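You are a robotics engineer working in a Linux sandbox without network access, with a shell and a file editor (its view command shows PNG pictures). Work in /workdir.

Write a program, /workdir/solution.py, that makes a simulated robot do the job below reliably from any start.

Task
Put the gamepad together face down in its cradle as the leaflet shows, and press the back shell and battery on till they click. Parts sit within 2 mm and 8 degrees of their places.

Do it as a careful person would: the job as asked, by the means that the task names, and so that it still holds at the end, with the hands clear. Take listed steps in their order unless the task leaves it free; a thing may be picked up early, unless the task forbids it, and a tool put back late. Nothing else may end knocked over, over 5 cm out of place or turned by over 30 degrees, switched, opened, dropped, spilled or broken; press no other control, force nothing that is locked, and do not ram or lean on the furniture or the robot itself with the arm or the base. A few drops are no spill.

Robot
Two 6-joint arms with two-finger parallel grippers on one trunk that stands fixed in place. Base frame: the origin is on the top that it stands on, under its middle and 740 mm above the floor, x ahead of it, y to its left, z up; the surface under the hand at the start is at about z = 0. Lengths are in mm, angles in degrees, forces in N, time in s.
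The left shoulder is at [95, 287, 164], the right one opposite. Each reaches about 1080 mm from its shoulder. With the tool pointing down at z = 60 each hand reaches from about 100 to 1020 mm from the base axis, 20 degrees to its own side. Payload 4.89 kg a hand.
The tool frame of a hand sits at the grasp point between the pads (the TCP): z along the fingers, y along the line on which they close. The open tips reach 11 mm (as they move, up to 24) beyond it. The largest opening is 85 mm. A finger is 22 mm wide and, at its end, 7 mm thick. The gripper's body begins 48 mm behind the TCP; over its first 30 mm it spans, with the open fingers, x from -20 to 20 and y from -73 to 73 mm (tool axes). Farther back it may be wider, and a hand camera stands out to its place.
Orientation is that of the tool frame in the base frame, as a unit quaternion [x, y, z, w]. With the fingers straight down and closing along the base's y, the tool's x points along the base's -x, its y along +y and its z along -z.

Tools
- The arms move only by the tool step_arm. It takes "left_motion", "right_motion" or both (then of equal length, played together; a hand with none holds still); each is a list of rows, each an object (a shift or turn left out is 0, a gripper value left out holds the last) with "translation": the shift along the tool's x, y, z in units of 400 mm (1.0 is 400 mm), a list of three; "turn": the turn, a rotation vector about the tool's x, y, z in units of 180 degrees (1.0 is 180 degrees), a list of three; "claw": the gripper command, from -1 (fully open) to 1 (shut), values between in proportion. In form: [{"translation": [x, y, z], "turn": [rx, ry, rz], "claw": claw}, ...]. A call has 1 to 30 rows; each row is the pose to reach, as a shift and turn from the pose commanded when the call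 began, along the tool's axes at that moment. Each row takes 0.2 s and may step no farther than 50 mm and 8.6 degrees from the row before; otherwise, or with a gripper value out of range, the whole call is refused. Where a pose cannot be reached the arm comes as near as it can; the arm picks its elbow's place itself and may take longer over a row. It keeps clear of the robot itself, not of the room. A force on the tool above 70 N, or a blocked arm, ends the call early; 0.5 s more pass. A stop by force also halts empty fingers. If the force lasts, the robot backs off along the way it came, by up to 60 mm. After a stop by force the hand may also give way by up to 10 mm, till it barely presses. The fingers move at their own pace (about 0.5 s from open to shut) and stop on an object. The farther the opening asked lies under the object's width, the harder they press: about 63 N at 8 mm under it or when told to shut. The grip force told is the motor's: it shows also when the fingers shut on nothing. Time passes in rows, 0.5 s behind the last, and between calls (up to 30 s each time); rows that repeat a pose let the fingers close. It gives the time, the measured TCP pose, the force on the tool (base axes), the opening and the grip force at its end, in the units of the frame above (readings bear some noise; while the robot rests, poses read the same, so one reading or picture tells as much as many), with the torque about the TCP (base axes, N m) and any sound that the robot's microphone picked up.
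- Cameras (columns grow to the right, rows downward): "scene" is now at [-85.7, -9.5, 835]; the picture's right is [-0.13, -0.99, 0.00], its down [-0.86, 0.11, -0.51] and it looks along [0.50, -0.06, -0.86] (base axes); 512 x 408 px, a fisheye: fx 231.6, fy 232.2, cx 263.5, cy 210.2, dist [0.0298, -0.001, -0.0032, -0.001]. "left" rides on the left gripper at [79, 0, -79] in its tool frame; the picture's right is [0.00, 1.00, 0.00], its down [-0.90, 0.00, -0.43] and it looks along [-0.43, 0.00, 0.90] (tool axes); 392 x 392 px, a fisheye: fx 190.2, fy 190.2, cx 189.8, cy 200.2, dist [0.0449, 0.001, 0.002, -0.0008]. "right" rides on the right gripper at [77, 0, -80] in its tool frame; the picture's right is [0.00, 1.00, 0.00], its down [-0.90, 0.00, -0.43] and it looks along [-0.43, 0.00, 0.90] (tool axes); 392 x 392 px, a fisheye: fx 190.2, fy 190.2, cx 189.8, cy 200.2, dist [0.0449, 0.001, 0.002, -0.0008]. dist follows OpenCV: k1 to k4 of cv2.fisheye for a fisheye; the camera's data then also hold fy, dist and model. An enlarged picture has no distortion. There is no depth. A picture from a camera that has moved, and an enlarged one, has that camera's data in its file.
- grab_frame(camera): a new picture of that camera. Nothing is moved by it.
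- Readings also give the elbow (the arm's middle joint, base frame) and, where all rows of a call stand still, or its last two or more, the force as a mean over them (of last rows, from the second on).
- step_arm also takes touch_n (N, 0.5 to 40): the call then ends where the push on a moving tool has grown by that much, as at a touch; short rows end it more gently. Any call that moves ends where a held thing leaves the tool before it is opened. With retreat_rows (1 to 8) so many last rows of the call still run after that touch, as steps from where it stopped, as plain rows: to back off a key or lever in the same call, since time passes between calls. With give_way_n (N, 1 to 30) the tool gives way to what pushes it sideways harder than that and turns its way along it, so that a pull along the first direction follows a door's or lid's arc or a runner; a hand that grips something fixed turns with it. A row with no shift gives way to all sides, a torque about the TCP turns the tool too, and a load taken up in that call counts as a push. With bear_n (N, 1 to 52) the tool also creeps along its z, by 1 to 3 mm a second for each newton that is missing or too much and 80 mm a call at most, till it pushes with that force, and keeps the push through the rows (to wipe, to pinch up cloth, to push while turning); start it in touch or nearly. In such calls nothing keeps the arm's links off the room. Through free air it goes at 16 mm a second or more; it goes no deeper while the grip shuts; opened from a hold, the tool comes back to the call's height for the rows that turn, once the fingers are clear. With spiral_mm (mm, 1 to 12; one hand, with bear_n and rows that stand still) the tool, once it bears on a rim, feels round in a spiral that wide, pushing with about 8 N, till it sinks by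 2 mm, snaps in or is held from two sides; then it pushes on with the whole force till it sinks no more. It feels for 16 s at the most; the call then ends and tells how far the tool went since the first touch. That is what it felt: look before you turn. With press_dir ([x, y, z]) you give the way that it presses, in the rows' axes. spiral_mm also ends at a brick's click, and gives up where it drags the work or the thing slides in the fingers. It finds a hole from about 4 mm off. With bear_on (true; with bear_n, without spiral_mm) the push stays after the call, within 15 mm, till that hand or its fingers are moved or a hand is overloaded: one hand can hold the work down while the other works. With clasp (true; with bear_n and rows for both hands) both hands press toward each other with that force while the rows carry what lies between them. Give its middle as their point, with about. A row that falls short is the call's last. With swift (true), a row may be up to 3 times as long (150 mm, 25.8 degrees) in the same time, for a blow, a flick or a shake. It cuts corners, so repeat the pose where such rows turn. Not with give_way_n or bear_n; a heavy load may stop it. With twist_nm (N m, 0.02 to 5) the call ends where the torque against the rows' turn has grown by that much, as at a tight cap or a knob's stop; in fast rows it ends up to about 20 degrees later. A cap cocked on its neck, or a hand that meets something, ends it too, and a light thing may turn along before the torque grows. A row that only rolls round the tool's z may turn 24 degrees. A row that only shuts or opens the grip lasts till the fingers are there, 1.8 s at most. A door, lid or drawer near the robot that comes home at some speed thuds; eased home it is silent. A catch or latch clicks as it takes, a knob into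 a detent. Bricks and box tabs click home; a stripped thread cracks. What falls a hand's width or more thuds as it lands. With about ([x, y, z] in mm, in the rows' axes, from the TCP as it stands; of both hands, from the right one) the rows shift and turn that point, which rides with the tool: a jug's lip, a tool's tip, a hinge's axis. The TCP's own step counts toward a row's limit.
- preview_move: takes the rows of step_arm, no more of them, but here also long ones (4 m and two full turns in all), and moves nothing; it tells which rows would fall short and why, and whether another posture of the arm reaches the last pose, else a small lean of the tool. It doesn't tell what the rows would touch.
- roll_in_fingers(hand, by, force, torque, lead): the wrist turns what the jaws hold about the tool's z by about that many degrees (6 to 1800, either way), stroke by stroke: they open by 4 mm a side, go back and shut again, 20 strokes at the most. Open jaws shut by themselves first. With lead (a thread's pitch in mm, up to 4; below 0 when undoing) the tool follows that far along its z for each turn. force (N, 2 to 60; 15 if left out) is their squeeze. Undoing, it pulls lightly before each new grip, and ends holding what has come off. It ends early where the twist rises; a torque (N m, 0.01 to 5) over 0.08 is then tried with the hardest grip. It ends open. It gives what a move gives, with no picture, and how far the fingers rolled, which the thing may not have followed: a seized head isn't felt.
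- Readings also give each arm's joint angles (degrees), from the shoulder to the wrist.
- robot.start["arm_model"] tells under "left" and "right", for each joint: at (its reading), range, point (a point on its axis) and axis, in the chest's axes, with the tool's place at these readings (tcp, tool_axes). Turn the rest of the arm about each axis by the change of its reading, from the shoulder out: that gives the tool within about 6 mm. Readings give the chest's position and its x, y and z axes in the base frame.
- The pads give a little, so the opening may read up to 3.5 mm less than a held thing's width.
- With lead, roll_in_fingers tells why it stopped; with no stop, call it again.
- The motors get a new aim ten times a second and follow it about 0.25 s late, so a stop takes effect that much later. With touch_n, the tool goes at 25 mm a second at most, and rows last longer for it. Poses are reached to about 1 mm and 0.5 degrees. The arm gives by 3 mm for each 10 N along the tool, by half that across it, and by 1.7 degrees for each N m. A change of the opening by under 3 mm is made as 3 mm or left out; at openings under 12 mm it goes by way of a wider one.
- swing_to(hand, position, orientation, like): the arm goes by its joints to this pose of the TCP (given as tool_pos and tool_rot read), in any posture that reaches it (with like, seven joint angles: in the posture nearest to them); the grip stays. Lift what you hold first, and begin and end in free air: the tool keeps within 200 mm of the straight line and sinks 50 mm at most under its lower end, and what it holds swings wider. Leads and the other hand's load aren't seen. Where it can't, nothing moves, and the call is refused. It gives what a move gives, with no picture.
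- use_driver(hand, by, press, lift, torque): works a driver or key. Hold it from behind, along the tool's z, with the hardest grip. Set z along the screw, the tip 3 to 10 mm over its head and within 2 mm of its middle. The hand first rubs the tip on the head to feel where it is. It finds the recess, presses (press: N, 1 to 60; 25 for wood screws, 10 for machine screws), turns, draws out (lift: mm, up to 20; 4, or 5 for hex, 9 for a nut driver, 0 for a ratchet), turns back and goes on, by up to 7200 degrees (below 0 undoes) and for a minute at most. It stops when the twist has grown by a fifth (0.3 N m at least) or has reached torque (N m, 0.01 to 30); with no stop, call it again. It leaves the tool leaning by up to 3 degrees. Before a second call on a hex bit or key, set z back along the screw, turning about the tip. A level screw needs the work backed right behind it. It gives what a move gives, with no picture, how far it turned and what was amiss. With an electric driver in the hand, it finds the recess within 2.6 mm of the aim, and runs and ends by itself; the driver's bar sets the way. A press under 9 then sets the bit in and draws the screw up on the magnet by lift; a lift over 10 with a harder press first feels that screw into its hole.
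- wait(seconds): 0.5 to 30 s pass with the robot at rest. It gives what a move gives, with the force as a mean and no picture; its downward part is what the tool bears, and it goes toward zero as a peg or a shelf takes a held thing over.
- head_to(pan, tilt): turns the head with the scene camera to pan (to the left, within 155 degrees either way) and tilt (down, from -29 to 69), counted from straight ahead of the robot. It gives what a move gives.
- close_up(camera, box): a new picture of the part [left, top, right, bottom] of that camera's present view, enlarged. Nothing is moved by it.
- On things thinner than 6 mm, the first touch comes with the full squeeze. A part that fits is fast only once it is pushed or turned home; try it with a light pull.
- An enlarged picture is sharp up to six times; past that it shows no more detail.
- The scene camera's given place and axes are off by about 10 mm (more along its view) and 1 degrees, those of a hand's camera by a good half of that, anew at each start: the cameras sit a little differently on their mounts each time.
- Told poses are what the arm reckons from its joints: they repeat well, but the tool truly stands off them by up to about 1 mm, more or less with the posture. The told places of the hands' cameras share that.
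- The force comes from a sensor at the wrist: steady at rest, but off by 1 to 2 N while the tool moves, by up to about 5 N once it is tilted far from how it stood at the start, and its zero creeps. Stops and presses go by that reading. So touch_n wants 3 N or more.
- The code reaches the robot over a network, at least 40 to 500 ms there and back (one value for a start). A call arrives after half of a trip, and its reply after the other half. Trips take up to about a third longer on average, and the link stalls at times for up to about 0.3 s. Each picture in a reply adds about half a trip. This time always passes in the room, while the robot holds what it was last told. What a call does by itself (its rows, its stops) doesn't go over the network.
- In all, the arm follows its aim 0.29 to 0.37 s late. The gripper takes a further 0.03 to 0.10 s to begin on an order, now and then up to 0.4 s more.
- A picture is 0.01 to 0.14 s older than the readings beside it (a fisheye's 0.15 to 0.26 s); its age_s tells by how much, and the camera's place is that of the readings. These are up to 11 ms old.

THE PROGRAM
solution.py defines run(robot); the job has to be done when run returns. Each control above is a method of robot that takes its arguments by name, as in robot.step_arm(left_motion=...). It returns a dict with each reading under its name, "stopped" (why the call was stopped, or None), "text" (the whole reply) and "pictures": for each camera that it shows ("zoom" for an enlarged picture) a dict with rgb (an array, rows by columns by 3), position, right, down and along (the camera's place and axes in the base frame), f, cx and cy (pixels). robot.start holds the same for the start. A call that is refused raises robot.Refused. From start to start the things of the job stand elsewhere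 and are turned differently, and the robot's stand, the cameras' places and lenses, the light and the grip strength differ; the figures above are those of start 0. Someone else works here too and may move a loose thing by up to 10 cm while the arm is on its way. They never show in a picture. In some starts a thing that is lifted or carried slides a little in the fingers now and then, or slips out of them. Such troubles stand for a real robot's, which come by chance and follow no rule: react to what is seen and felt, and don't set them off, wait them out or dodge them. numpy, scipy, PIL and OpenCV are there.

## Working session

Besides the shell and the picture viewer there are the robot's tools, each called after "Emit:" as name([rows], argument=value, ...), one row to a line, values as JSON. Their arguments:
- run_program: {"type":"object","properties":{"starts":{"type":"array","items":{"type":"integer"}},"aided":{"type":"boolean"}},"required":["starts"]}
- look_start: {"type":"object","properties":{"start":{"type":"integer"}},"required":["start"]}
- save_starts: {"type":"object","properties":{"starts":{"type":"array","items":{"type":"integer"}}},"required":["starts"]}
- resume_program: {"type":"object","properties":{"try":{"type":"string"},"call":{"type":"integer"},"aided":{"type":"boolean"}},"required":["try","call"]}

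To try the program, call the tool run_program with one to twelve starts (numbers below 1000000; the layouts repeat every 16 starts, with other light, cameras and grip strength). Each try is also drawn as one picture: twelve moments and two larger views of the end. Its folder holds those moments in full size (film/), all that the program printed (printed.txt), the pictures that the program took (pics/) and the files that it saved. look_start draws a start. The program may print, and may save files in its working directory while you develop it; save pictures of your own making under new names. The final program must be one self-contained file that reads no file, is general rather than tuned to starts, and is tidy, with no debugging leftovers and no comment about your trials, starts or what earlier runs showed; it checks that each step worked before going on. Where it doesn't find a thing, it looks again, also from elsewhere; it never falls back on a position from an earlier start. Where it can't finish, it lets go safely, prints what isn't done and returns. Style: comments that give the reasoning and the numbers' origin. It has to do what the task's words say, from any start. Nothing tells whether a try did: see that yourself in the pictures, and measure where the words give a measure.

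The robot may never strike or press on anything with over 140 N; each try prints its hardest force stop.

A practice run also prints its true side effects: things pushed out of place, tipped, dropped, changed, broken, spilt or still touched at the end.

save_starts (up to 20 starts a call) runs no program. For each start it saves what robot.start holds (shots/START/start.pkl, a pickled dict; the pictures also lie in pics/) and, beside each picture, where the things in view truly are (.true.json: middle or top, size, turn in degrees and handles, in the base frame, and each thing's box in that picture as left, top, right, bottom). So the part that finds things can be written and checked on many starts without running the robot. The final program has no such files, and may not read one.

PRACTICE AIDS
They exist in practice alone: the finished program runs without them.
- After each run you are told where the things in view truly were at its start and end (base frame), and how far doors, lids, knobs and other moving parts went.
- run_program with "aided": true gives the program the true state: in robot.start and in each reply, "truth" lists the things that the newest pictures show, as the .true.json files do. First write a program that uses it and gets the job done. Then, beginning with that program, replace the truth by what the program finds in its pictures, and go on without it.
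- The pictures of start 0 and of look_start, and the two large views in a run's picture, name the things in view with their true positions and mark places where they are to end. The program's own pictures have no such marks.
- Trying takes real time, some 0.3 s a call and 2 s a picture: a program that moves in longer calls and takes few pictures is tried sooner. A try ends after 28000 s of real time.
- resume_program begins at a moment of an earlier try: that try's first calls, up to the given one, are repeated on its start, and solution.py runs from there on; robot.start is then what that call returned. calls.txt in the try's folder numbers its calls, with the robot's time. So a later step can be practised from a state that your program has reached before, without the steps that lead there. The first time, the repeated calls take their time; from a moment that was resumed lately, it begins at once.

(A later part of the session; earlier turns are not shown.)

```bash
cd /workdir && cat src/c_vision.py
```

```text
# ---------------------------------------------------------------------------
# Pictures, and fitting a shape's edges to them
# ---------------------------------------------------------------------------

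class Picture:
    """A picture with its camera's pose (x right, y down, z along the view)."""

    def __init__(self, data, camera):
        self.rgb = np.ascontiguousarray(data['rgb'])
        self.camera = camera
        self.f = np.array([data['f'], data.get('fy', data['f'])], float)
        self.centre = np.array([data['cx'], data['cy']], float)
        self.dist = np.asarray(data['dist'], float) if data.get('model') == 'fisheye' else None
        self.tool, self.opening = None, None
        self.white = np.full(3, 200.0)
        self._smooth, self._edge_maps, self._hsv = None, {}, None

    @property
    def eye(self):
        return self.camera[:3, 3]

    @property
    def smooth(self):
        if self._smooth is None:
            # The square root lifts dark edges, as on the black parts, without much lifting the grain.
            self._smooth = cv2.GaussianBlur(20 * np.sqrt(self.rgb.astype(np.float32) + 12), (0, 0), 0.8)
        return self._smooth

    def coloured(self, colours):
        """Which pixels lie in one of these ranges of hue, saturation and value."""
        if self._hsv is None:
            balanced = cv2.GaussianBlur(self.rgb, (0, 0), 0.7) / self.white
            self._hsv = np.moveaxis(cv2.cvtColor(balanced.astype(np.float32), cv2.COLOR_RGB2HSV), -1, 0)
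        h, s, v = self._hsv
        mask = np.zeros(h.shape, bool)
        for h0, h1, s0, s1, v0, v1 in colours:
            # In the dark, grain alone gives some saturation.
            mask |= ((h - h0) % 360 <= ((h1 - h0) % 360 or 360)) & (s >= s0) & (s * v <= s1 * v + 0.015) & (v >= v0) & (v <= v1)
        return mask

    def silhouette(self, solid, T):
        mask = np.zeros(self.rgb.shape[:2], np.uint8)
        for outline, z0, z1, _ in solid.prisms:
            for z in np.linspace(z0, z1, int(z1 - z0) + 2):
                pixels = self.project(apply(T, np.c_[outline, np.full(len(outline), z)]))
                cv2.fillPoly(mask, [np.round(np.clip(pixels, -2000, 2000) * 8).astype(np.int32)], 1, shift=3)
        return mask

    def edge_maps(self, shrink):
        """Edge strength for eight directions, in the picture shrunk by that factor, spread by a pixel or two."""
        if shrink not in self._edge_maps:
            small = cv2.resize(self.smooth, None, fx=1 / shrink, fy=1 / shrink, interpolation=cv2.INTER_AREA)
            dx, dy = (cv2.Sobel(small, cv2.CV_32F, *order, scale=0.25) for order in ((1, 0), (0, 1)))
            xx, yy, xy = (dx * dx).sum(2), (dy * dy).sum(2), (dx * dy).sum(2)
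            step, normal = np.sqrt(xx + yy), 0.5 * np.arctan2(2 * xy, xx - yy)
            across = np.stack([np.cos(normal), np.sin(normal)], -1)
            grid = np.stack(np.meshgrid(np.arange(step.shape[1]), np.arange(step.shape[0])), -1)
            ridge = (step >= sample(step, grid + across)) & (step >= sample(step, grid - across))
            strength = ridge * np.maximum(step - EDGE_FLOOR / 2, 0) / (step + 3 * EDGE_FLOOR)
            maps = [cv2.dilate((strength * np.cos(normal - k * np.pi / 8) ** 8).astype(np.float32), np.ones((3, 3)))
                    for k in range(8)]
            self._edge_maps[shrink] = np.array([np.pad(cv2.GaussianBlur(m, (0, 0), 0.8), 1) for m in maps])
        return self._edge_maps[shrink]

    def project(self, points):
        d = (np.asarray(points, float) - self.eye) @ self.camera[:3, :3]
        if self.dist is None:
            return self.centre + self.f * d[..., :2] / np.maximum(d[..., 2:], 1e-3)
        r = np.linalg.norm(d[..., :2], axis=-1, keepdims=True) + 1e-9
        theta = np.arctan2(r, d[..., 2:])
        bent = theta * np.polyval(np.r_[self.dist[::-1], 1], theta ** 2)
        return self.centre + self.f * d[..., :2] * bent / r

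    def px_per_mm(self, point):
        return self.f[0] / max((point - self.eye) @ self.camera[:3, 2], 1.0)

    def inside(self, pixels, margin=2.0):
        height, width = self.rgb.shape[:2]
        return ((pixels >= margin) & (pixels <= np.array([width, height]) - 1 - margin)).all(-1)

    def behind_hand(self, points):
        """Whether the hand that carries the camera hides these points."""
        if self.tool is None:
            return np.zeros(np.shape(points)[:-1], bool)
        to_tool = inv(self.tool)
        eye = apply(to_tool, self.eye)
        rays = apply(to_tool, points) - eye
        rays[rays == 0] = 1e-9
        hidden = np.zeros(rays.shape[:-1], bool)
        for low, high in finger_boxes(self.opening):
            a, b = (low - 0.6 - eye) / rays, (high + 0.6 - eye) / rays
            enter, leave = np.minimum(a, b).max(-1), np.maximum(a, b).min(-1)
            hidden |= (enter < leave) & (enter < 1) & (leave > 0)
        return hidden


def sample(image, pixels):
    pixels = np.asarray(pixels, np.float32)
    return cv2.remap(image, pixels[..., 0], pixels[..., 1], cv2.INTER_LINEAR, borderMode=cv2.BORDER_REPLICATE)


class Edges:
    """The edge points of a solid that one picture shows, and the picture's edges next to them."""

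    def __init__(self, picture, solid, T, others=(), keep=None):
        self.picture = picture
        eye = apply(inv(T), picture.eye)
        k, outline = solid.seen_from(eye)
        world = apply(T, solid.points[k])
        shown = picture.inside(picture.project(world), 3) & ~picture.behind_hand(apply(T, solid.outside[k]))
        # What the solid merely rests on does not hide its lower edge.
        raised = apply(T, solid.outside[k] + 1.2 * unit(eye - solid.outside[k]))
        for other, place in others:
            shown &= ~other.hides(apply(inv(place), raised), apply(inv(place), picture.eye))
        if keep is not None:
            shown &= keep[k]
        self.index, self.outline = k[shown], outline[shown]
        self.points, self.tangents = solid.rounded(self.index, self.outline, eye), solid.tangents[self.index]
        self.scale = picture.px_per_mm(apply(T, solid.middle))

    def __len__(self):
        return len(self.points)

    def in_picture(self, T):
        """The points' pixels, and the edges' unit tangents and normals there."""
        pixels = self.picture.project(apply(T, self.points))
        along = unit(self.picture.project(apply(T, self.points + 0.3 * self.tangents)) - pixels)
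        return pixels, along, along[:, ::-1] * [1, -1]

    def match(self, T, reach):
        """Finds for each point the picture's edge within reach (mm): strong and near ones win."""
        pixels, along, self.normals = self.in_picture(T)
        span = max(reach * self.scale, 2.0)
        offsets = np.arange(-np.ceil(span) - 2, np.ceil(span) + 3)
        line = pixels[:, None] + offsets[None, :, None] * self.normals[:, None]
        a, b, c = (sample(self.picture.smooth, line + s * along[:, None]) for s in (-1.5, 0, 1.5))
        profile = (a + b + c) / 3
        step = np.linalg.norm(profile[:, 2:] - profile[:, :-2], axis=2)
        # An edge that crosses ours, like a line of the mat, also changes along it.
        crossing = np.linalg.norm(c - a, axis=2)[:, 1:-1] / 1.5
        left, mid, right = step[:, :-2], step[:, 1:-1], step[:, 2:]
        peak = (mid >= left) & (mid > right) & (mid > 1.5 * crossing[:, 1:-1]) & (mid > EDGE_FLOOR)
        strength = mid / (mid + 4 * EDGE_FLOOR)
        best = (peak * strength * np.exp(-(offsets[2:-2] / span) ** 2)).argmax(1)
        row = np.arange(len(best))
        left, mid, right = left[row, best], mid[row, best], right[row, best]
        fine = np.clip(0.5 * (left - right) / np.minimum(left - 2 * mid + right, -1e-6), -0.5, 0.5)
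        self.found = pixels + (offsets[2:-2][best] + fine)[:, None] * self.normals
        self.weights = (peak * strength)[row, best] * np.where(self.outline, 1.0, 0.5)

    def misses(self, T):
        """How far (mm) each point lies off the edge that was found for it."""
        return ((self.picture.project(apply(T, self.points)) - self.found) * self.normals).sum(1) / self.scale


EDGE_FLOOR = 5.0          # colour step over two pixels that stands clear of the cameras' grain
COLOUR_WEIGHT = 0.4       # how much the right colour counts beside the right edges
FREE = np.eye(6)          # ways a pose may change in a fit: shifts, then turns, in base axes
LEVEL, LYING = FREE[:, [0, 1, 2, 5]], FREE[:, [0, 1, 5]]


def doubt(shifts, turns, R=np.eye(3)):
    """Ways for a fit, each as long as the pose is likely to be off along or about the axes R."""
    ways = np.zeros((6, 6))
    ways[:3, :3], ways[3:, 3:] = R * shifts, R * turns
    return ways


def nudged(T, pivot, change):
    R = rot(change[3:])
    return pose(pivot + change[:3] + R @ (T[:3, 3] - pivot), R @ T[:3, :3])


def robust_step(residuals, jacobian, weights, reach, hold=0.02, so_far=0.0):
    """A Gauss-Newton step that ignores points far off the rest (Cauchy weights), and is held back toward zero."""
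    step = np.zeros(jacobian.shape[1])
    for _ in range(4):
        w = weights / (1 + ((residuals + jacobian @ step) / (0.3 * reach)) ** 2)
        weighted = jacobian.T * w
        step = -np.linalg.solve(weighted @ jacobian + hold * np.eye(len(step)), weighted @ residuals + hold * so_far)
    return step


class Fit:
    """A fitted pose. share: how much of its edges the pictures show; support: the same, weighted by their strength."""

    def __init__(self, T, support, share=0.0):
        self.T, self.support, self.share = T, support, share


def fit_pose(pictures, solid, T, ways=FREE, reaches=(2.5, 1.5, 1.0, 0.6, 0.4), others=(), likely=False):
    """Moves the solid from pose T until its edges lie on the pictures' edges.

    With likely, each way's length tells how far T is likely to be off in that way.
    """
    seen_at, so_far = None, np.zeros(ways.shape[1])
    for reach in reaches:
        if seen_at is None or np.abs(apply(T, solid.corners) - apply(seen_at, solid.corners)).max() > 0.7:
            views = [v for v in (Edges(p, solid, T, others) for p in pictures) if len(v) >= 5]
            seen_at = T
        if not views:
            return Fit(T, 0.0)
        if not ways.shape[1]:
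            break
        for view in views:
            view.match(T, reach)
        pivot = apply(T, solid.middle)
        here, *moved = (np.concatenate([v.misses(nudged(T, pivot, 0.01 * way)) for v in views])
                        for way in [np.zeros(6)] + list(ways.T))
        jacobian = (np.array(moved) - here).T / 0.01
        weights = np.concatenate([v.weights for v in views])
        # Neighbouring points err together: all of them tell as much as one measurement to 0.03 mm.
        step = robust_step(here, jacobian, weights, reach, *((weights.sum() * 0.03 ** 2 + 1e-6, so_far) if likely else ()))
        so_far = so_far + step
        T = nudged(T, pivot, ways @ step)
    for view in views:
        view.match(T, 0.5)
    close = np.concatenate([np.exp(-(v.misses(T) / max(0.3, 1.0 / v.scale)) ** 2) for v in views])
    weights = np.concatenate([v.weights for v in views])
    total = sum(np.where(v.outline, 1.0, 0.5).sum() for v in views)
    return Fit(T, weights @ close / total, np.mean(close * (weights > 0)))


def refit(pictures, solid, T, ways, others=()):
    """Fits a pose that is likely near T. The narrow search keeps faint edges from being drawn to strong neighbours."""
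    return max((fit_pose(pictures, solid, T, ways, reaches, others, likely=True)
                for reaches in ((1.0, 0.7, 0.5, 0.4), (2.5, 1.5, 1.0, 0.6, 0.4))), key=lambda fit: fit.support)


def grid_of(reach, step, heights=(0.0,)):
    """Shifts on a level grid within a circle, at each of the heights."""
    line = np.arange(-np.floor(reach / step), np.floor(reach / step) + 1) * step
    return np.array([[x, y, z] for z in heights for x in line for y in line if np.hypot(x, y) <= reach + 1e-6])


def search_pose(pictures, solid, guesses, shifts, blur, others=(), colours=()):
    """Tries each guess at each shift, letting edges lie about blur (mm) off. Gives the poses, best first."""
    tints = [np.pad(picture.coloured(colours), 1) if colours else None for picture in pictures]
    found = []
    for T in guesses:
        score, total = np.zeros(len(shifts)), 1e-6
        for picture, tint in zip(pictures, tints):
            edges = Edges(picture, solid, T, others)
            if len(edges) < 5:
                continue
            stride = len(edges) // 70 + 1
            normals = edges.in_picture(T)[2][::stride]
            direction = np.round(np.arctan2(normals[:, 1], normals[:, 0]) * 8 / np.pi).astype(int) % 8
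            shrink = max(1.0, round(blur * edges.scale) / 2)
            maps = picture.edge_maps(shrink)
            pixels = picture.project(apply(T, edges.points[::stride]) + shifts[:, None])
            cells = np.clip((pixels + 0.5) / shrink + 1, 0, np.array(maps.shape[:0:-1]) - 1).astype(int)
            weights = np.where(edges.outline[::stride], 1.0, 0.5) * stride
            score += maps[direction, cells[..., 1], cells[..., 0]] @ weights
            total += weights.sum()
            if colours:
                # The mat's lines are edges too, so the colour just inside the part's edges counts as well.
                k = edges.index[::2 * stride]
                inner = solid.points[k] - 1.5 * unit(solid.face_a[k] + solid.face_b[k])
                pixels = picture.project(apply(T, inner) + shifts[:, None])
                cells = np.clip(pixels + 1.5, 0, np.array(tint.shape[::-1]) - 1).astype(int)
                score += COLOUR_WEIGHT * weights.sum() * tint[cells[..., 1], cells[..., 0]].mean(1)
        found.append(Fit(shifted(T, shifts[score.argmax()]), score.max() / total))
    return sorted(found, key=lambda fit: -fit.support)


def from_above(picture, low, high, z, cell):
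    """The picture laid onto the level z, with rows along x and columns along y, and where it shows that level."""
    x, y = np.meshgrid(np.arange(low[0], high[0], cell), np.arange(low[1], high[1], cell), indexing='ij')
    points = np.stack([x, y, np.broadcast_to(z, x.shape)], -1)
    pixels = picture.project(points)
    ahead = (points - picture.eye) @ picture.camera[:3, 2] > 0
    return sample(picture.rgb, pixels), picture.inside(pixels) & ahead & ~picture.behind_hand(points)


class Overhead(Picture):
    """A picture redrawn as from straight above, a pixel to the millimetre on the kit board's level."""

    def __init__(self, picture, centre, half, board):
        self.source, self.low = picture, np.round(centre[:2]) - half
        image, self.shown = from_above(picture, self.low, self.low + 2 * half, BOARD_TOP, 1.0)
        eye = picture.eye
        super().__init__({'rgb': image, 'f': eye[2] - BOARD_TOP, 'cx': eye[1] - self.low[1], 'cy': eye[0] - self.low[0]},
                         pose(eye, np.stack([Y, X, -Z], 1)))
        self.white = picture.white
        # The ground is the green board, the green mat or the pale table.
        on_board = cv2.erode(self.silhouette(BOARD, board), np.ones((5, 5))) > 0
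        self.foreign = self.solid_patches(~self.coloured([GREEN]) & (on_board | ~self.coloured([PALE])))
        # A part of the ground's own colour still stands out by its shading.
        ground = Picture({'rgb': cv2.medianBlur(image, 45), 'f': 1, 'cx': 0, 'cy': 0}, self.camera)
        self.odd = self.foreign | self.solid_patches(np.linalg.norm(self.smooth - ground.smooth, axis=2) > 28)

    def cells(self, points):
        """The rows and columns at which these points show."""
        cells = np.clip(self.project(points) + 0.5, 0, len(self.rgb) - 1).astype(int)
        return cells[:, 1], cells[:, 0]

    def solid_patches(self, mask):
        """The mask without what is as thin as the mat's lines."""
        return cv2.morphologyEx((mask & self.shown).astype(np.uint8), cv2.MORPH_OPEN, np.ones((3, 3))) > 0

    def without(self, mask, things):
        for solid, T in things:
            mask = mask & (cv2.dilate(self.silhouette(solid, T), np.ones((5, 5))) == 0)
        return mask

    def stands_alone(self, kind, T):
        """A merit for a part of this kind at T: it has bare ground round it, and a motor shows its brass weight."""
        away = cv2.distanceTransform(1 - self.silhouette(kind.solid, T), cv2.DIST_L2, 3)
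        band = (away > 2) & (away < 6) & self.shown
        brass = (kind is MOTOR) * (self.coloured([BRASS]) & (away == 0)).sum() / max((away == 0).sum(), 1)
        return min(2 * brass, 0.25) - 0.5 * (self.foreign & band).sum() / max(band.sum(), 1)

    def spots(self, kind, known):
        """The middles of patches that stand out and have this kind's colour, apart from the known things."""
        mask = self.solid_patches(self.without(self.coloured(kind.colours) & self.odd, known))
        size = int(0.9 * np.sqrt(np.prod((kind.solid.high - kind.solid.low)[:2]))) | 1
        share = cv2.GaussianBlur(mask.astype(np.float32), (0, 0), size / 3.5)
        peaks = np.argwhere((share == cv2.dilate(share, np.ones((size, size)))) & (share > 0.2))
        return self.low + np.array(spread(peaks, size)).reshape(-1, 2)


def spread(items, apart, place=lambda item: item):
    """The items in their order, without those that lie near an earlier one."""
    kept = []
    for item in items:
        if all(np.linalg.norm(place(item) - place(other)) > apart for other in kept):
            kept.append(item)
    return kept


def fit_camera(pictures, solid, T, correction, reaches=(2.0, 1.5, 1.0, 0.6, 0.4, 0.3)):
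    """Finds how a hand camera truly sits on its mount, and with it the pose of a solid that lies at a known height."""
    def changed(step):
        mount = correction @ pose(step[:3], rot(step[3:6]))
        for picture in pictures:
            picture.camera = picture.told @ mount
        return mount, nudged(T, T[:3, 3], LYING @ step[6:])

    def misses(step):
        place = changed(step)[1]
        return np.concatenate([view.misses(place) for view in views])

    for reach in reaches:
        changed(np.zeros(9))
        views = [Edges(picture, solid, T) for picture in pictures]
        for view in views:
            view.match(T, reach)
        here = misses(np.zeros(9))
        jacobian = np.array([misses(0.01 * way) - here for way in np.eye(9)]).T / 0.01
        correction, T = changed(robust_step(here, jacobian, np.concatenate([v.weights for v in views]), reach))
    return correction, T


def colour_match(pictures, kind, T):
    """How much of the part's silhouette has its colour, and how much of a band round it."""
    shares = []
    for picture in pictures:
        silhouette, coloured = picture.silhouette(kind.solid, T), picture.coloured(kind.colours)
        mm = picture.px_per_mm(apply(T, kind.solid.middle))
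        away = cv2.distanceTransform(1 - silhouette, cv2.DIST_L2, 3)
        band = (away > 0.5 * mm + 1) & (away < 3 * mm + 1)
        if silhouette.any() and band.any():
            shares.append([coloured[silhouette > 0].mean(), coloured[band].mean()])
    return np.mean(shares, 0) if shares else np.zeros(2)


def shows_pills(pictures, T):
    """Whether a contact pad lies right way up: its outline is the same either way, but its black pills are on top."""
    spots = apply(T, np.c_[np.vstack([ROUND_OF_FOUR, 0.3 * ROUND_OF_FOUR]), np.repeat([4.5, 2.9], 4)])
    shades = np.array([sample(picture.rgb, picture.project(spots)[None]).mean(2)[0] for picture in pictures])
    return np.median(shades[:, :4] / (shades[:, 4:] + 1)) < 0.75


def brass_on_top(pictures, T):
    """How much more brass shows at a motor's top, where its weight is, than at its foot."""
    ends = apply(T, [np.c_[circle(0, 0, 3)[::6], np.full(6, z)] for z in (16, 2)])
    shares = [sample(picture.coloured([BRASS]).astype(np.float32), picture.project(ends)).mean(1) for picture in pictures]
    return np.mean(shares, 0) @ [1, -1]


def judged(pictures, kind, fit):
    fit.inside, around = colour_match(pictures, kind, fit.T)
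    fit.score = fit.support + COLOUR_WEIGHT * (fit.inside - around + (kind is MOTOR and brass_on_top(pictures, fit.T)))
    return fit


def lying_at(solid, R, spot, level):
    """The pose with that rotation whose middle is over the spot and whose lowest corner is on that level."""
    middle = R @ solid.middle
    return pose((spot[0] - middle[0], spot[1] - middle[1], level - (solid.corners @ R[2]).min()), R)


def recognise(pictures, kind, spot, reach, levels, others=(), leaning=False):
    """The best pose for a part of this kind that lies near the spot on one of these levels."""
    solid, blur = kind.solid, 1.7 if kind.small else 3.0
    reaches = (2.0, 1.4, 1.0, 0.6, 0.4) if kind.small else (4.0, 3.0, 2.0, 1.4, 1.0, 0.6, 0.4)

    def fitted(T, ways=FREE):
        return judged(pictures, kind, fit_pose(pictures, solid, T, ways, reaches, others))

    fits = []
    for roll in kind.rolls:
        # What shows of the part is worked out on the highest level, where the ground hides nothing.
        guesses = [lying_at(solid, R, spot, max(levels)) for R in kind.attitudes(roll, leaning)]
        shifts = grid_of(reach, blur, np.array(levels) - max(levels))
        fits += [fitted(rough.T) for rough in search_pose(pictures, solid, guesses, shifts, blur, colours=kind.colours)[:3]]
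    best = max(fits, key=lambda fit: fit.score)
    # A part that has fallen onto others may lean farther than any of the guesses.
    for _ in range(3 * (leaning and best.share < 0.55)):
        guesses = [nudged(best.T, apply(best.T, solid.middle), np.r_[0, 0, 0, lean * bearing(azimuth, 90)])
                   for lean in (7, 15) for azimuth in range(0, 360, 45)]
        shifts = grid_of(2 * blur, blur, blur * np.arange(-2, 4))
        fits = [fitted(rough.T) for rough in search_pose(pictures, solid, guesses, shifts, blur, colours=kind.colours)[:3]]
        before, best = best, max([best] + fits, key=lambda fit: fit.score)
        if best.score < before.score + 0.02:
            break
    if kind.spins == ROUND:
        # A round part has much the same outline end for end.
        flipped = best.T @ pose(2 * solid.middle, rot(X, 180))
        rough = search_pose(pictures, solid, [flipped], grid_of(3, 1, (-1.5, 0, 1.5)), 1.0)[0]
        best = max(best, fitted(rough.T), key=lambda fit: fit.score)
    if tilt_of(best.T) < 8:
        # A slight tilt is more often the fit's than the part's.
        level = fitted(nudged(best.T, apply(best.T, solid.middle), np.r_[0, 0, 0, rotvec(turn_onto(best.T[:3, 2], Z))]), LEVEL)
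        if level.support > 0.8 * best.support:
            return level
    return best
```

```bash
cd /workdir && cat src/d_arm.py
```

```text
# ---------------------------------------------------------------------------
# The arms
# ---------------------------------------------------------------------------

DOWN = np.diag([-1.0, 1.0, -1.0])    # fingers down, closing along y, camera on the robot's side
ROW_MM, ROW_DEG = 40.0, 7.5          # under step_arm's limits of 50 mm and 8.6 degrees a row
HOVER_Z = 85.0                       # TCP height that keeps the finger tips over all that lies on the table
TRAVEL_Z = 110.0                     # TCP height that clears everything on the table but the leaflet
POLE_ROOM = 230.0                    # from this x on, the hand can turn without meeting the robot's pole
FOOT_ROOM = 250.0                    # nearer to the arm's foot, the raised hand gets caught beside its shoulder
OPEN_PLACE = np.array([340.0, 0.0, 250.0])    # ahead of the pole and clear of both arms' feet
TOUCH_N = 3.0                        # the least touch that the wrist's sensor tells from its own wander
AIMED_POINT = 11 * Z                 # the arm is steered by the open finger tips: turning about them is exact
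CAMERA_AT = np.array([77.0, 0.0, -80.0])     # a hand camera's nominal place in tool axes,
CAMERA_LEAN = 25.5                           # and its lean toward the fingers


class Failed(Exception):
    """A step that could not be done."""


class Lost(Failed):
    """A part that no search has found, so that trying again is of no use."""


def tool_rotation(yaw, pitch=0.0):
    """Fingers down, turned by yaw; with pitch > 0 the camera's side is raised."""
    return rot(Z, yaw) @ rot(Y, pitch) @ DOWN


def yaw_and_lean(R):
    """Splits a tool rotation into a turn about the vertical and the lean that remains."""
    lean = turn_onto(-Z, R[:, 2])
    yaw = heading((lean.T @ R @ DOWN)[:, 0])
    return yaw, rotvec(rot(Z, -yaw) @ R @ DOWN)


def straight(start, end, step=ROW_MM):
    """Poses on the straight way to end, at most one row apart."""
    turn = rotvec(end[:3, :3] @ start[:3, :3].T)
    shift = end[:3, 3] - start[:3, 3]
    count = int(np.ceil(max(np.linalg.norm(shift) / step, np.linalg.norm(turn) / ROW_DEG, 1)))
    return [pose(start[:3, 3] + shift * k / count, rot(turn * k / count) @ start[:3, :3])
            for k in range(1, count + 1)]


def through(*poses):
    """The rows from the first pose through the others."""
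    return [T for a, b in zip(poses, poses[1:]) if not np.allclose(a, b, atol=1e-3) for T in straight(a, b)]


def clear_of_pole(T):
    """Whether the hand's corners keep off the robot's pole, which is 30 mm in radius over its foot."""
    corners = apply(T, [[0, 0, 0], [0, 60, -60], [0, -60, -60], [100, 0, -95], [-60, 0, -100], [0, 0, -160]])
    return np.linalg.norm(corners[:, :2], axis=1).min() > 45


class Chain:
    """An arm's kinematics, from the joint axes that the robot tells."""

    def __init__(self, model, chest):
        turning = [k for k, axis in enumerate(model['axis']) if np.any(axis)]
        self.turning = turning
        self.zero = np.array(model['at'], float)[turning]
        self.limits = np.array(model['range'], float)[turning]
        self.points = apply(chest, model['point'])[turning]
        self.axes = unit(np.array(model['axis'])[turning] @ chest[:3, :3].T)
        axes = Rotation.from_matrix(np.array(model['tool_axes']).T).as_matrix()
        self.tool = chest @ pose(model['tcp'], axes)
        self.base = self.points[0] * [1, 1, 0]

    def forward(self, joints):
        """The tool's pose, and each joint's point and axis."""
        T, points, axes = np.eye(4), np.empty((6, 3)), np.empty((6, 3))
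        for k in range(6):
            points[k], axes[k] = apply(T, self.points[k]), T[:3, :3] @ self.axes[k]
            R = cv2.Rodrigues(self.axes[k] * np.radians(joints[k] - self.zero[k]))[0]
            T = T @ pose(self.points[k] - R @ self.points[k], R)
        return T @ self.tool, points, axes

    def solve(self, target, joints):
        """The joints, near the given ones, that reach the target, with their points; else None."""
        for _ in range(12):
            T, points, axes = self.forward(joints)
            turn = cv2.Rodrigues(target[:3, :3] @ T[:3, :3].T)[0].ravel()
            error = np.r_[target[:3, 3] - T[:3, 3], 200 * turn]
            if np.abs(error).max() < 1.0:
                inside = (joints > self.limits[:, 0] + 2) & (joints < self.limits[:, 1] - 2)
                return (joints, points) if inside.all() else None
            jacobian = np.vstack([np.cross(axes, T[:3, 3] - points).T, 200 * axes.T])
            step = np.degrees(np.linalg.solve(jacobian.T @ jacobian + np.eye(6), jacobian.T @ error))
            joints = joints + step * min(1.0, 25 / np.abs(step).max())
        return None


class Rig:
    """The robot with its latest readings, and what is known of the room."""

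    def __init__(self, robot):
        self.robot = robot
        self.reading = robot.start
        self.snaps = 0            # how often a catch has been heard to take
        self.wall_y = -540.0      # until the cradle is found: a wall may stand this near the right arm's foot
        self.left, self.right = Arm(self, 'left'), Arm(self, 'right')

    def call(self, tool, **arguments):
        try:
            reply = getattr(self.robot, tool)(**arguments)
        except self.robot.Refused as refusal:
            raise Failed('%s was refused: %s' % (tool, refusal)) from refusal
        if 'left_tool_pos' in reply:
            self.reading = reply
        heard = reply['text'].partition('heard:')[2]
        if heard: note('HEARD', heard)
        self.snaps += 'snap' in heard or 'click' in heard
        return reply


class Arm:
    def __init__(self, rig, side):
        self.rig, self.side = rig, side
        start = rig.robot.start
        chest = pose(start['chest position'], np.array(start['chest axes'], float).T)
        self.chain = Chain(start['arm_model'][side], chest)
        self.lens = start['pictures'][side]
        self.mount = pose(CAMERA_AT, rot(Y, -CAMERA_LEAN) @ rot(Z, 90))
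        self.told_offsets = []
        self.correction = np.eye(4)
        self.white = np.full(3, 200.0)
        self.aim = self.pose    # the commanded pose, from which a call's rows are counted
        self.came_by = []

    @property
    def force(self):
        return np.array(self.read('force'), float)

    def read(self, name):
        return self.rig.reading[self.side + '_' + name]

    @property
    def pose(self):
        return pose(self.read('tool_pos'), Rotation.from_quat(self.read('tool_rot')).as_matrix())

    @property
    def joints(self):
        return np.array(self.read('joint angles'), float)[self.chain.turning]

    @property
    def opening(self):
        return float(self.read('grip_width'))

    # Planning

    def trace(self, poses, joints=None):
        """The joints at the end of these poses; None if one is out of reach or too near the room."""
        joints = self.joints if joints is None else joints
        for T in poses:
            solved = self.chain.solve(T, joints)
            if solved is None or not self.clear_of_room(T, solved[1]):
                return None
            joints = solved[0]
        return joints

    def can_stand(self, T):
        """Whether some posture like the present one reaches T, clear of the room."""
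        yaw, lean = yaw_and_lean(T[:3, :3])
        here = self.pose
        swing = wrap(heading(T[:3, 3] - self.chain.base) - heading(here[:3, 3] - self.chain.base))
        guess = self.joints + np.r_[swing, 0, 0, 0, 0, swing - yaw + yaw_and_lean(here[:3, :3])[0]]
        guess[5] = wrap(guess[5])
        return self.trace([T], guess) is not None

    def clear_of_room(self, T, points):
        # The joints' housings are 60 mm in radius; 25 mm more are kept free.
        links = np.vstack([points[2:], points[2] + points[1] - points[0]])
        hand = apply(T, [[0, 0, 0], [0, 60, -60], [0, -60, -60], CAMERA_AT, [0, 0, -160]])
        if points[2:, 2].min() < 100 or links[:, 1].min() < self.rig.wall_y + 85 or hand[:, 1].min() < self.rig.wall_y + 50:
            return False
        # The leaflet leans back from x = 480 on the table to x = 650 at its top, 265 mm up.
        for spots, radius in ((hand, np.array([15, 12, 12, 30, 50])), (points[3:], 70)):
            if ((spots[:, 2] < 265 + radius) & (spots[:, 0] > 480 + 0.64 * spots[:, 2] - radius)).any():
                return False
        return True

    def sweep(self, start, end, whole_turns):
        """Poses on an arc round the arm's foot, so that the hand never cuts close to it."""
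        a, b = start[:3, 3] - self.chain.base, end[:3, 3] - self.chain.base
        (yaw_a, lean_a), (yaw_b, lean_b) = yaw_and_lean(start[:3, :3]), yaw_and_lean(end[:3, :3])
        first = np.r_[np.hypot(*a[:2]), heading(a), a[2], yaw_a, lean_a]
        change = np.r_[np.hypot(*b[:2]), heading(b), b[2], yaw_b, lean_b] - first
        change[3] = wrap(change[3]) + 360 * whole_turns
        way = np.linalg.norm([change[0], np.radians(change[1]) * (first[0] + max(change[0], 0)), change[2]])
        count = int(np.ceil(max(way / ROW_MM, np.linalg.norm(change[3:]) / ROW_DEG, 1)))
        steps = first + np.arange(1, count + 1)[:, None] / count * change
        return [pose(self.chain.base + rot(Z, s[1]) @ [s[0], 0, s[2]], rot(Z, s[3]) @ rot(s[4:]) @ DOWN)
                for s in steps]

    def routes(self, start, end, height):
        """Ways from start to end: up, over and down, with the hand turning either way round.

        Beside the robot's pole the hand has no room to turn, so there it may first go straight out ahead.
        """
        detours = (False, True) if min(start[0, 3], end[0, 3]) < POLE_ROOM else (False,)
        for lift in (0, 70, 160):
            over_start, over_end = (shifted(T, Z * max(0, height + lift - T[2, 3])) for T in (start, end))
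            for detour in detours:
                out, back = (shifted(T, X * detour * max(0, POLE_ROOM - T[0, 3])) for T in (over_start, over_end))
                for whole_turns in (0, 1, -1):
                    yield (through(start, over_start, out) + self.sweep(out, back, whole_turns)
                           + through(back, over_end, end))

    def plan(self, end, then=(), opening=None, height=TRAVEL_Z):
        """A way to end that the arm can go, and from which it can go on through the poses of then."""
        here, onward = self.pose, through(end, *then)
        # Where the arm would meet the robot's body, it may first step toward the open, or go back the way that it came.
        aside = shifted(here, 80 * unit((OPEN_PLACE - here[:3, 3]) * [1, 1, 0]) + 15 * Z)
        back = [shifted(T, Z * max(0, min(height, here[2, 3] + 10 * k) - T[2, 3])) for k, T in enumerate(self.came_by[::-1])]
        for lead in ([here], [here, aside], [here] + back):
            routes = (through(*lead) + route for route in self.routes(lead[-1], end, height))
            routes = (route for route in routes if all(map(clear_of_pole, route)) and self.trace(route + onward) is not None)
            for route in itertools.islice(routes, 3 if len(lead) == 1 else 1):
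                # A preview takes 30 rows, but long ones.
                rows = route[::-int(np.ceil(len(route) / (30 - len(then))))][::-1] + list(then)
                blocked = self.first_blocked(rows, opening)
                if blocked is None:
                    return route
                if blocked >= len(rows) - len(then):
                    return None
        return None

    def first_blocked(self, poses, opening=None):
        """Asks the robot at which of these poses, counted from 0, it would first meet itself or its stand; else None."""
        reply = self.rig.call('preview_move', **{self.side + '_motion': self.rows(poses, opening)})
        found = re.search(r'fall short\D*(\d+)', reply['text'])
        return found and int(found.group(1)) - 1

    # Moving

    def rows(self, poses, opening=None):
        back, turn, rows = inv(self.aim), np.zeros(3), []
        for T in poses:
            # Past half a turn, the rotation vector has to go on growing rather than flip.
            short = rotvec((back @ T)[:3, :3])
            turn = min(short, short - 360 * unit(short), key=lambda v: np.linalg.norm(v - turn))
            rows.append({'translation': ((back @ T)[:3, 3] / 400).tolist(), 'turn': (turn / 180).tolist()})
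        if opening is not None:
            for row in rows:
                row['claw'] = float(np.clip(1 - opening / 42.5, -1, 1))
        return rows

    def play(self, poses, opening=None, **options):
        """Goes through the poses; gives the reason if the robot stopped early."""
        while poses:
            # A call holds 30 rows, and a row's turn is counted from the call's start.
            count = 20 if len(poses) > 24 else len(poses)
            stopped = self.rig.call('step_arm', **{self.side + '_motion': self.rows(poses[:count], opening)}, **options)['stopped']
            reached, aim = self.pose, poses[count - 1]
            if stopped and 'as was asked' not in stopped: note('STOP', stopped[:150], shown(reached))
            if stopped and "row's line" in stopped:
                aim = min(np.linspace(self.aim, aim, 200), key=lambda T: distance(T, reached))
            # After a press, a stop by force or a row that fell short, the command is where the tool stands.
            kept = 'bear_n' not in options and distance(aim, reached) < 2.5 and turn_between(aim, reached) < 1.5
            self.aim = aim if kept else reached
            if stopped:
                return stopped
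            poses = poses[count:]
        return None

    def anchor(self):
        """Makes the commanded pose the measured one, so that the next short moves end as near their aims as can be."""
        self.aim = self.pose
        self.rig.call('swing_to', hand=self.side, position=self.read('tool_pos'), orientation=self.read('tool_rot'),
                      like=self.read('joint angles'))

    def poise(self, T, point, lean):
        """Goes to T. Poses are reached to half a millimetre each way; for this point (in tool axes), a slight lean makes that up."""
        self.move(T, step=8)
        self.anchor()
        pivot = apply(self.aim, AIMED_POINT)
        lever, miss = apply(self.aim, point) - pivot, apply(T, point) - apply(self.aim, point)
        turn = np.degrees(np.cross(lever, miss - Z * (miss @ lever) / lever[2]) / (lever @ lever))
        self.move(nudged(self.aim, pivot, np.r_[0, 0, 0, unit(turn) * min(np.linalg.norm(turn), lean)]))

    def follow(self, poses, opening=None):
        """Goes through the poses in free air, and comes to rest so that a picture is of that place."""
        stopped = self.play(poses + poses[-1:] * 2, opening)
        if stopped:
            raise Failed(stopped)
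        if np.linalg.norm(self.pose[:3, 3] - poses[-1][:3, 3]) > 8:
            raise Failed('the %s arm fell short of its aim' % self.side)

    def go(self, route, opening=None):
        self.came_by = route[-25:]
        self.follow(route, opening)

    def move(self, end, opening=None, step=ROW_MM):
        self.follow(straight(self.aim, end, step), opening)

    def travel(self, end, opening=None, height=TRAVEL_Z):
        route = self.plan(end, opening=opening, height=height)
        if route is None:
            raise Failed('no way for the %s arm' % self.side)
        self.go(route, opening)

    def touch_down(self, point, yaws, leeway):
        """Sets the shut finger tips on something whose top is within leeway of the point, in the first yaw that serves."""
        for yaw in yaws:
            over, under = (pose(point + Z * (tip_depth(0) + rise), tool_rotation(yaw)) for rise in (leeway + 2, -leeway))
            route = self.can_stand(over) and self.plan(over, [under, shifted(over, 45 * Z)], 0, HOVER_Z)
            if route:
                self.go(route, 0)
                if not self.play(straight(over, under, 0.8) + [under], touch_n=TOUCH_N):
                    raise Failed('the fingers found nothing to touch')
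                return
        raise Failed('no way for the %s arm' % self.side)

    def lift_off(self):
        """Rises after a press, which leaves the commanded pose as deep as the arm gave (up to 16 mm)."""
        self.play(straight(self.aim, shifted(self.aim, 45 * Z), 10) + [shifted(self.aim, 45 * Z)] * 2)
        self.anchor()
        self.move(self.aim, 45)

    def feel_height(self, point, yaws, leeway):
        self.touch_down(point, yaws, leeway)
        height = self.pose[2, 3] - tip_depth(0)
        self.move(shifted(self.aim, 40 * Z), 40)
        return height

    # The hand's camera

    def told_camera(self, data):
        axes = Rotation.from_matrix(np.stack([data['right'], data['down'], data['along']], 1)).as_matrix()
        return pose(data['position'], axes)

    def picture(self, data):
        """The picture with its camera's true pose.

        The told camera pose is finer than the told tool pose, but stands off it by a fixed shift.
        """
        told = self.told_camera(data)
        self.told_offsets.append(told[:3, 3] - apply(self.pose, CAMERA_AT))
        told = shifted(told, -np.mean(self.told_offsets, 0))
        picture = Picture(data, told @ self.correction)
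        picture.told, picture.white = told, self.white
        picture.tool, picture.opening = told @ inv(self.mount), self.opening
        return picture

    def grab(self):
        return self.picture(self.rig.call('grab_frame', camera=self.side)['pictures'][self.side])

    def zoom(self, points, margin=5.0):
        """An enlarged picture that holds these points, with a margin (mm) round them."""
        wide = Picture(self.lens, self.pose @ self.mount @ self.correction)
        points = np.atleast_2d(points)
        pixels = wide.project(points)
        size = np.array(wide.rgb.shape[1::-1])
        # Past six times an enlarged picture shows no more detail.
        half = np.ptp(pixels, axis=0).max() / 2 + margin * wide.f[0] / np.linalg.norm(points.mean(0) - wide.eye)
        half = np.clip(half, size.min() / 12, size.min() / 2 - 1)
        centre = np.clip((pixels.min(0) + pixels.max(0)) / 2, half, size - half)
        box = [int(round(v)) for v in (*(centre - half), *(centre + half))]
        return self.picture(self.rig.call('close_up', camera=self.side, box=box)['pictures']['zoom'])

    def viewpoints(self, target, eye, yaws=None):
        """Tool poses with the camera at eye and the target well in view, those with the least turning first."""
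        present = yaw_and_lean(self.pose[:3, :3])[0]
        found = []
        for yaw in (present + np.arange(-150, 181, 30) if yaws is None else yaws):
            for pitch in (0, 15, -15, 30, 45):
                R = tool_rotation(yaw, pitch)
                view = Picture(self.lens, pose(eye - R @ CAMERA_AT, R) @ self.mount)
                view.tool, view.opening = view.camera @ inv(self.mount), self.opening
                off_axis = angle_between(target - eye, view.camera[:3, 2])
                ring = target + np.c_[circle(0, 0, 22)[::4], np.zeros(9)]
                roomy = view.tool[2, 3] > HOVER_Z and np.linalg.norm((view.tool[:3, 3] - self.chain.base)[:2]) > FOOT_ROOM
                if off_axis < 38 and roomy and not view.behind_hand(ring).any():
                    found.append((abs(wrap(yaw - present)) + abs(pitch) + off_axis ** 2 / 30, view.tool))
        return [T for _, T in sorted(found, key=lambda pair: pair[0])]

    def look_from(self, target, eye, yaws=None):
        """Takes the camera to eye, facing the target. Tells whether the arm could get there."""
        tried = 0
        for T in self.viewpoints(target, eye, yaws):
            if self.can_stand(T):
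                route = self.plan(T, height=HOVER_Z)
                if route:
                    self.go(route)
                    return True
                tried += 1
                if tried == 4:
                    break
        return False

    def park(self):
        """Swings the arm round its foot to behind the robot, where its elbow and shoulder are out of the way."""
        outward = 1 if self.side == 'left' else -1
        place = self.chain.base + rot(Z, 140 * outward) @ [400, 0, 400]
        self.travel(pose(place, tool_rotation(140 * outward)), height=400)
```

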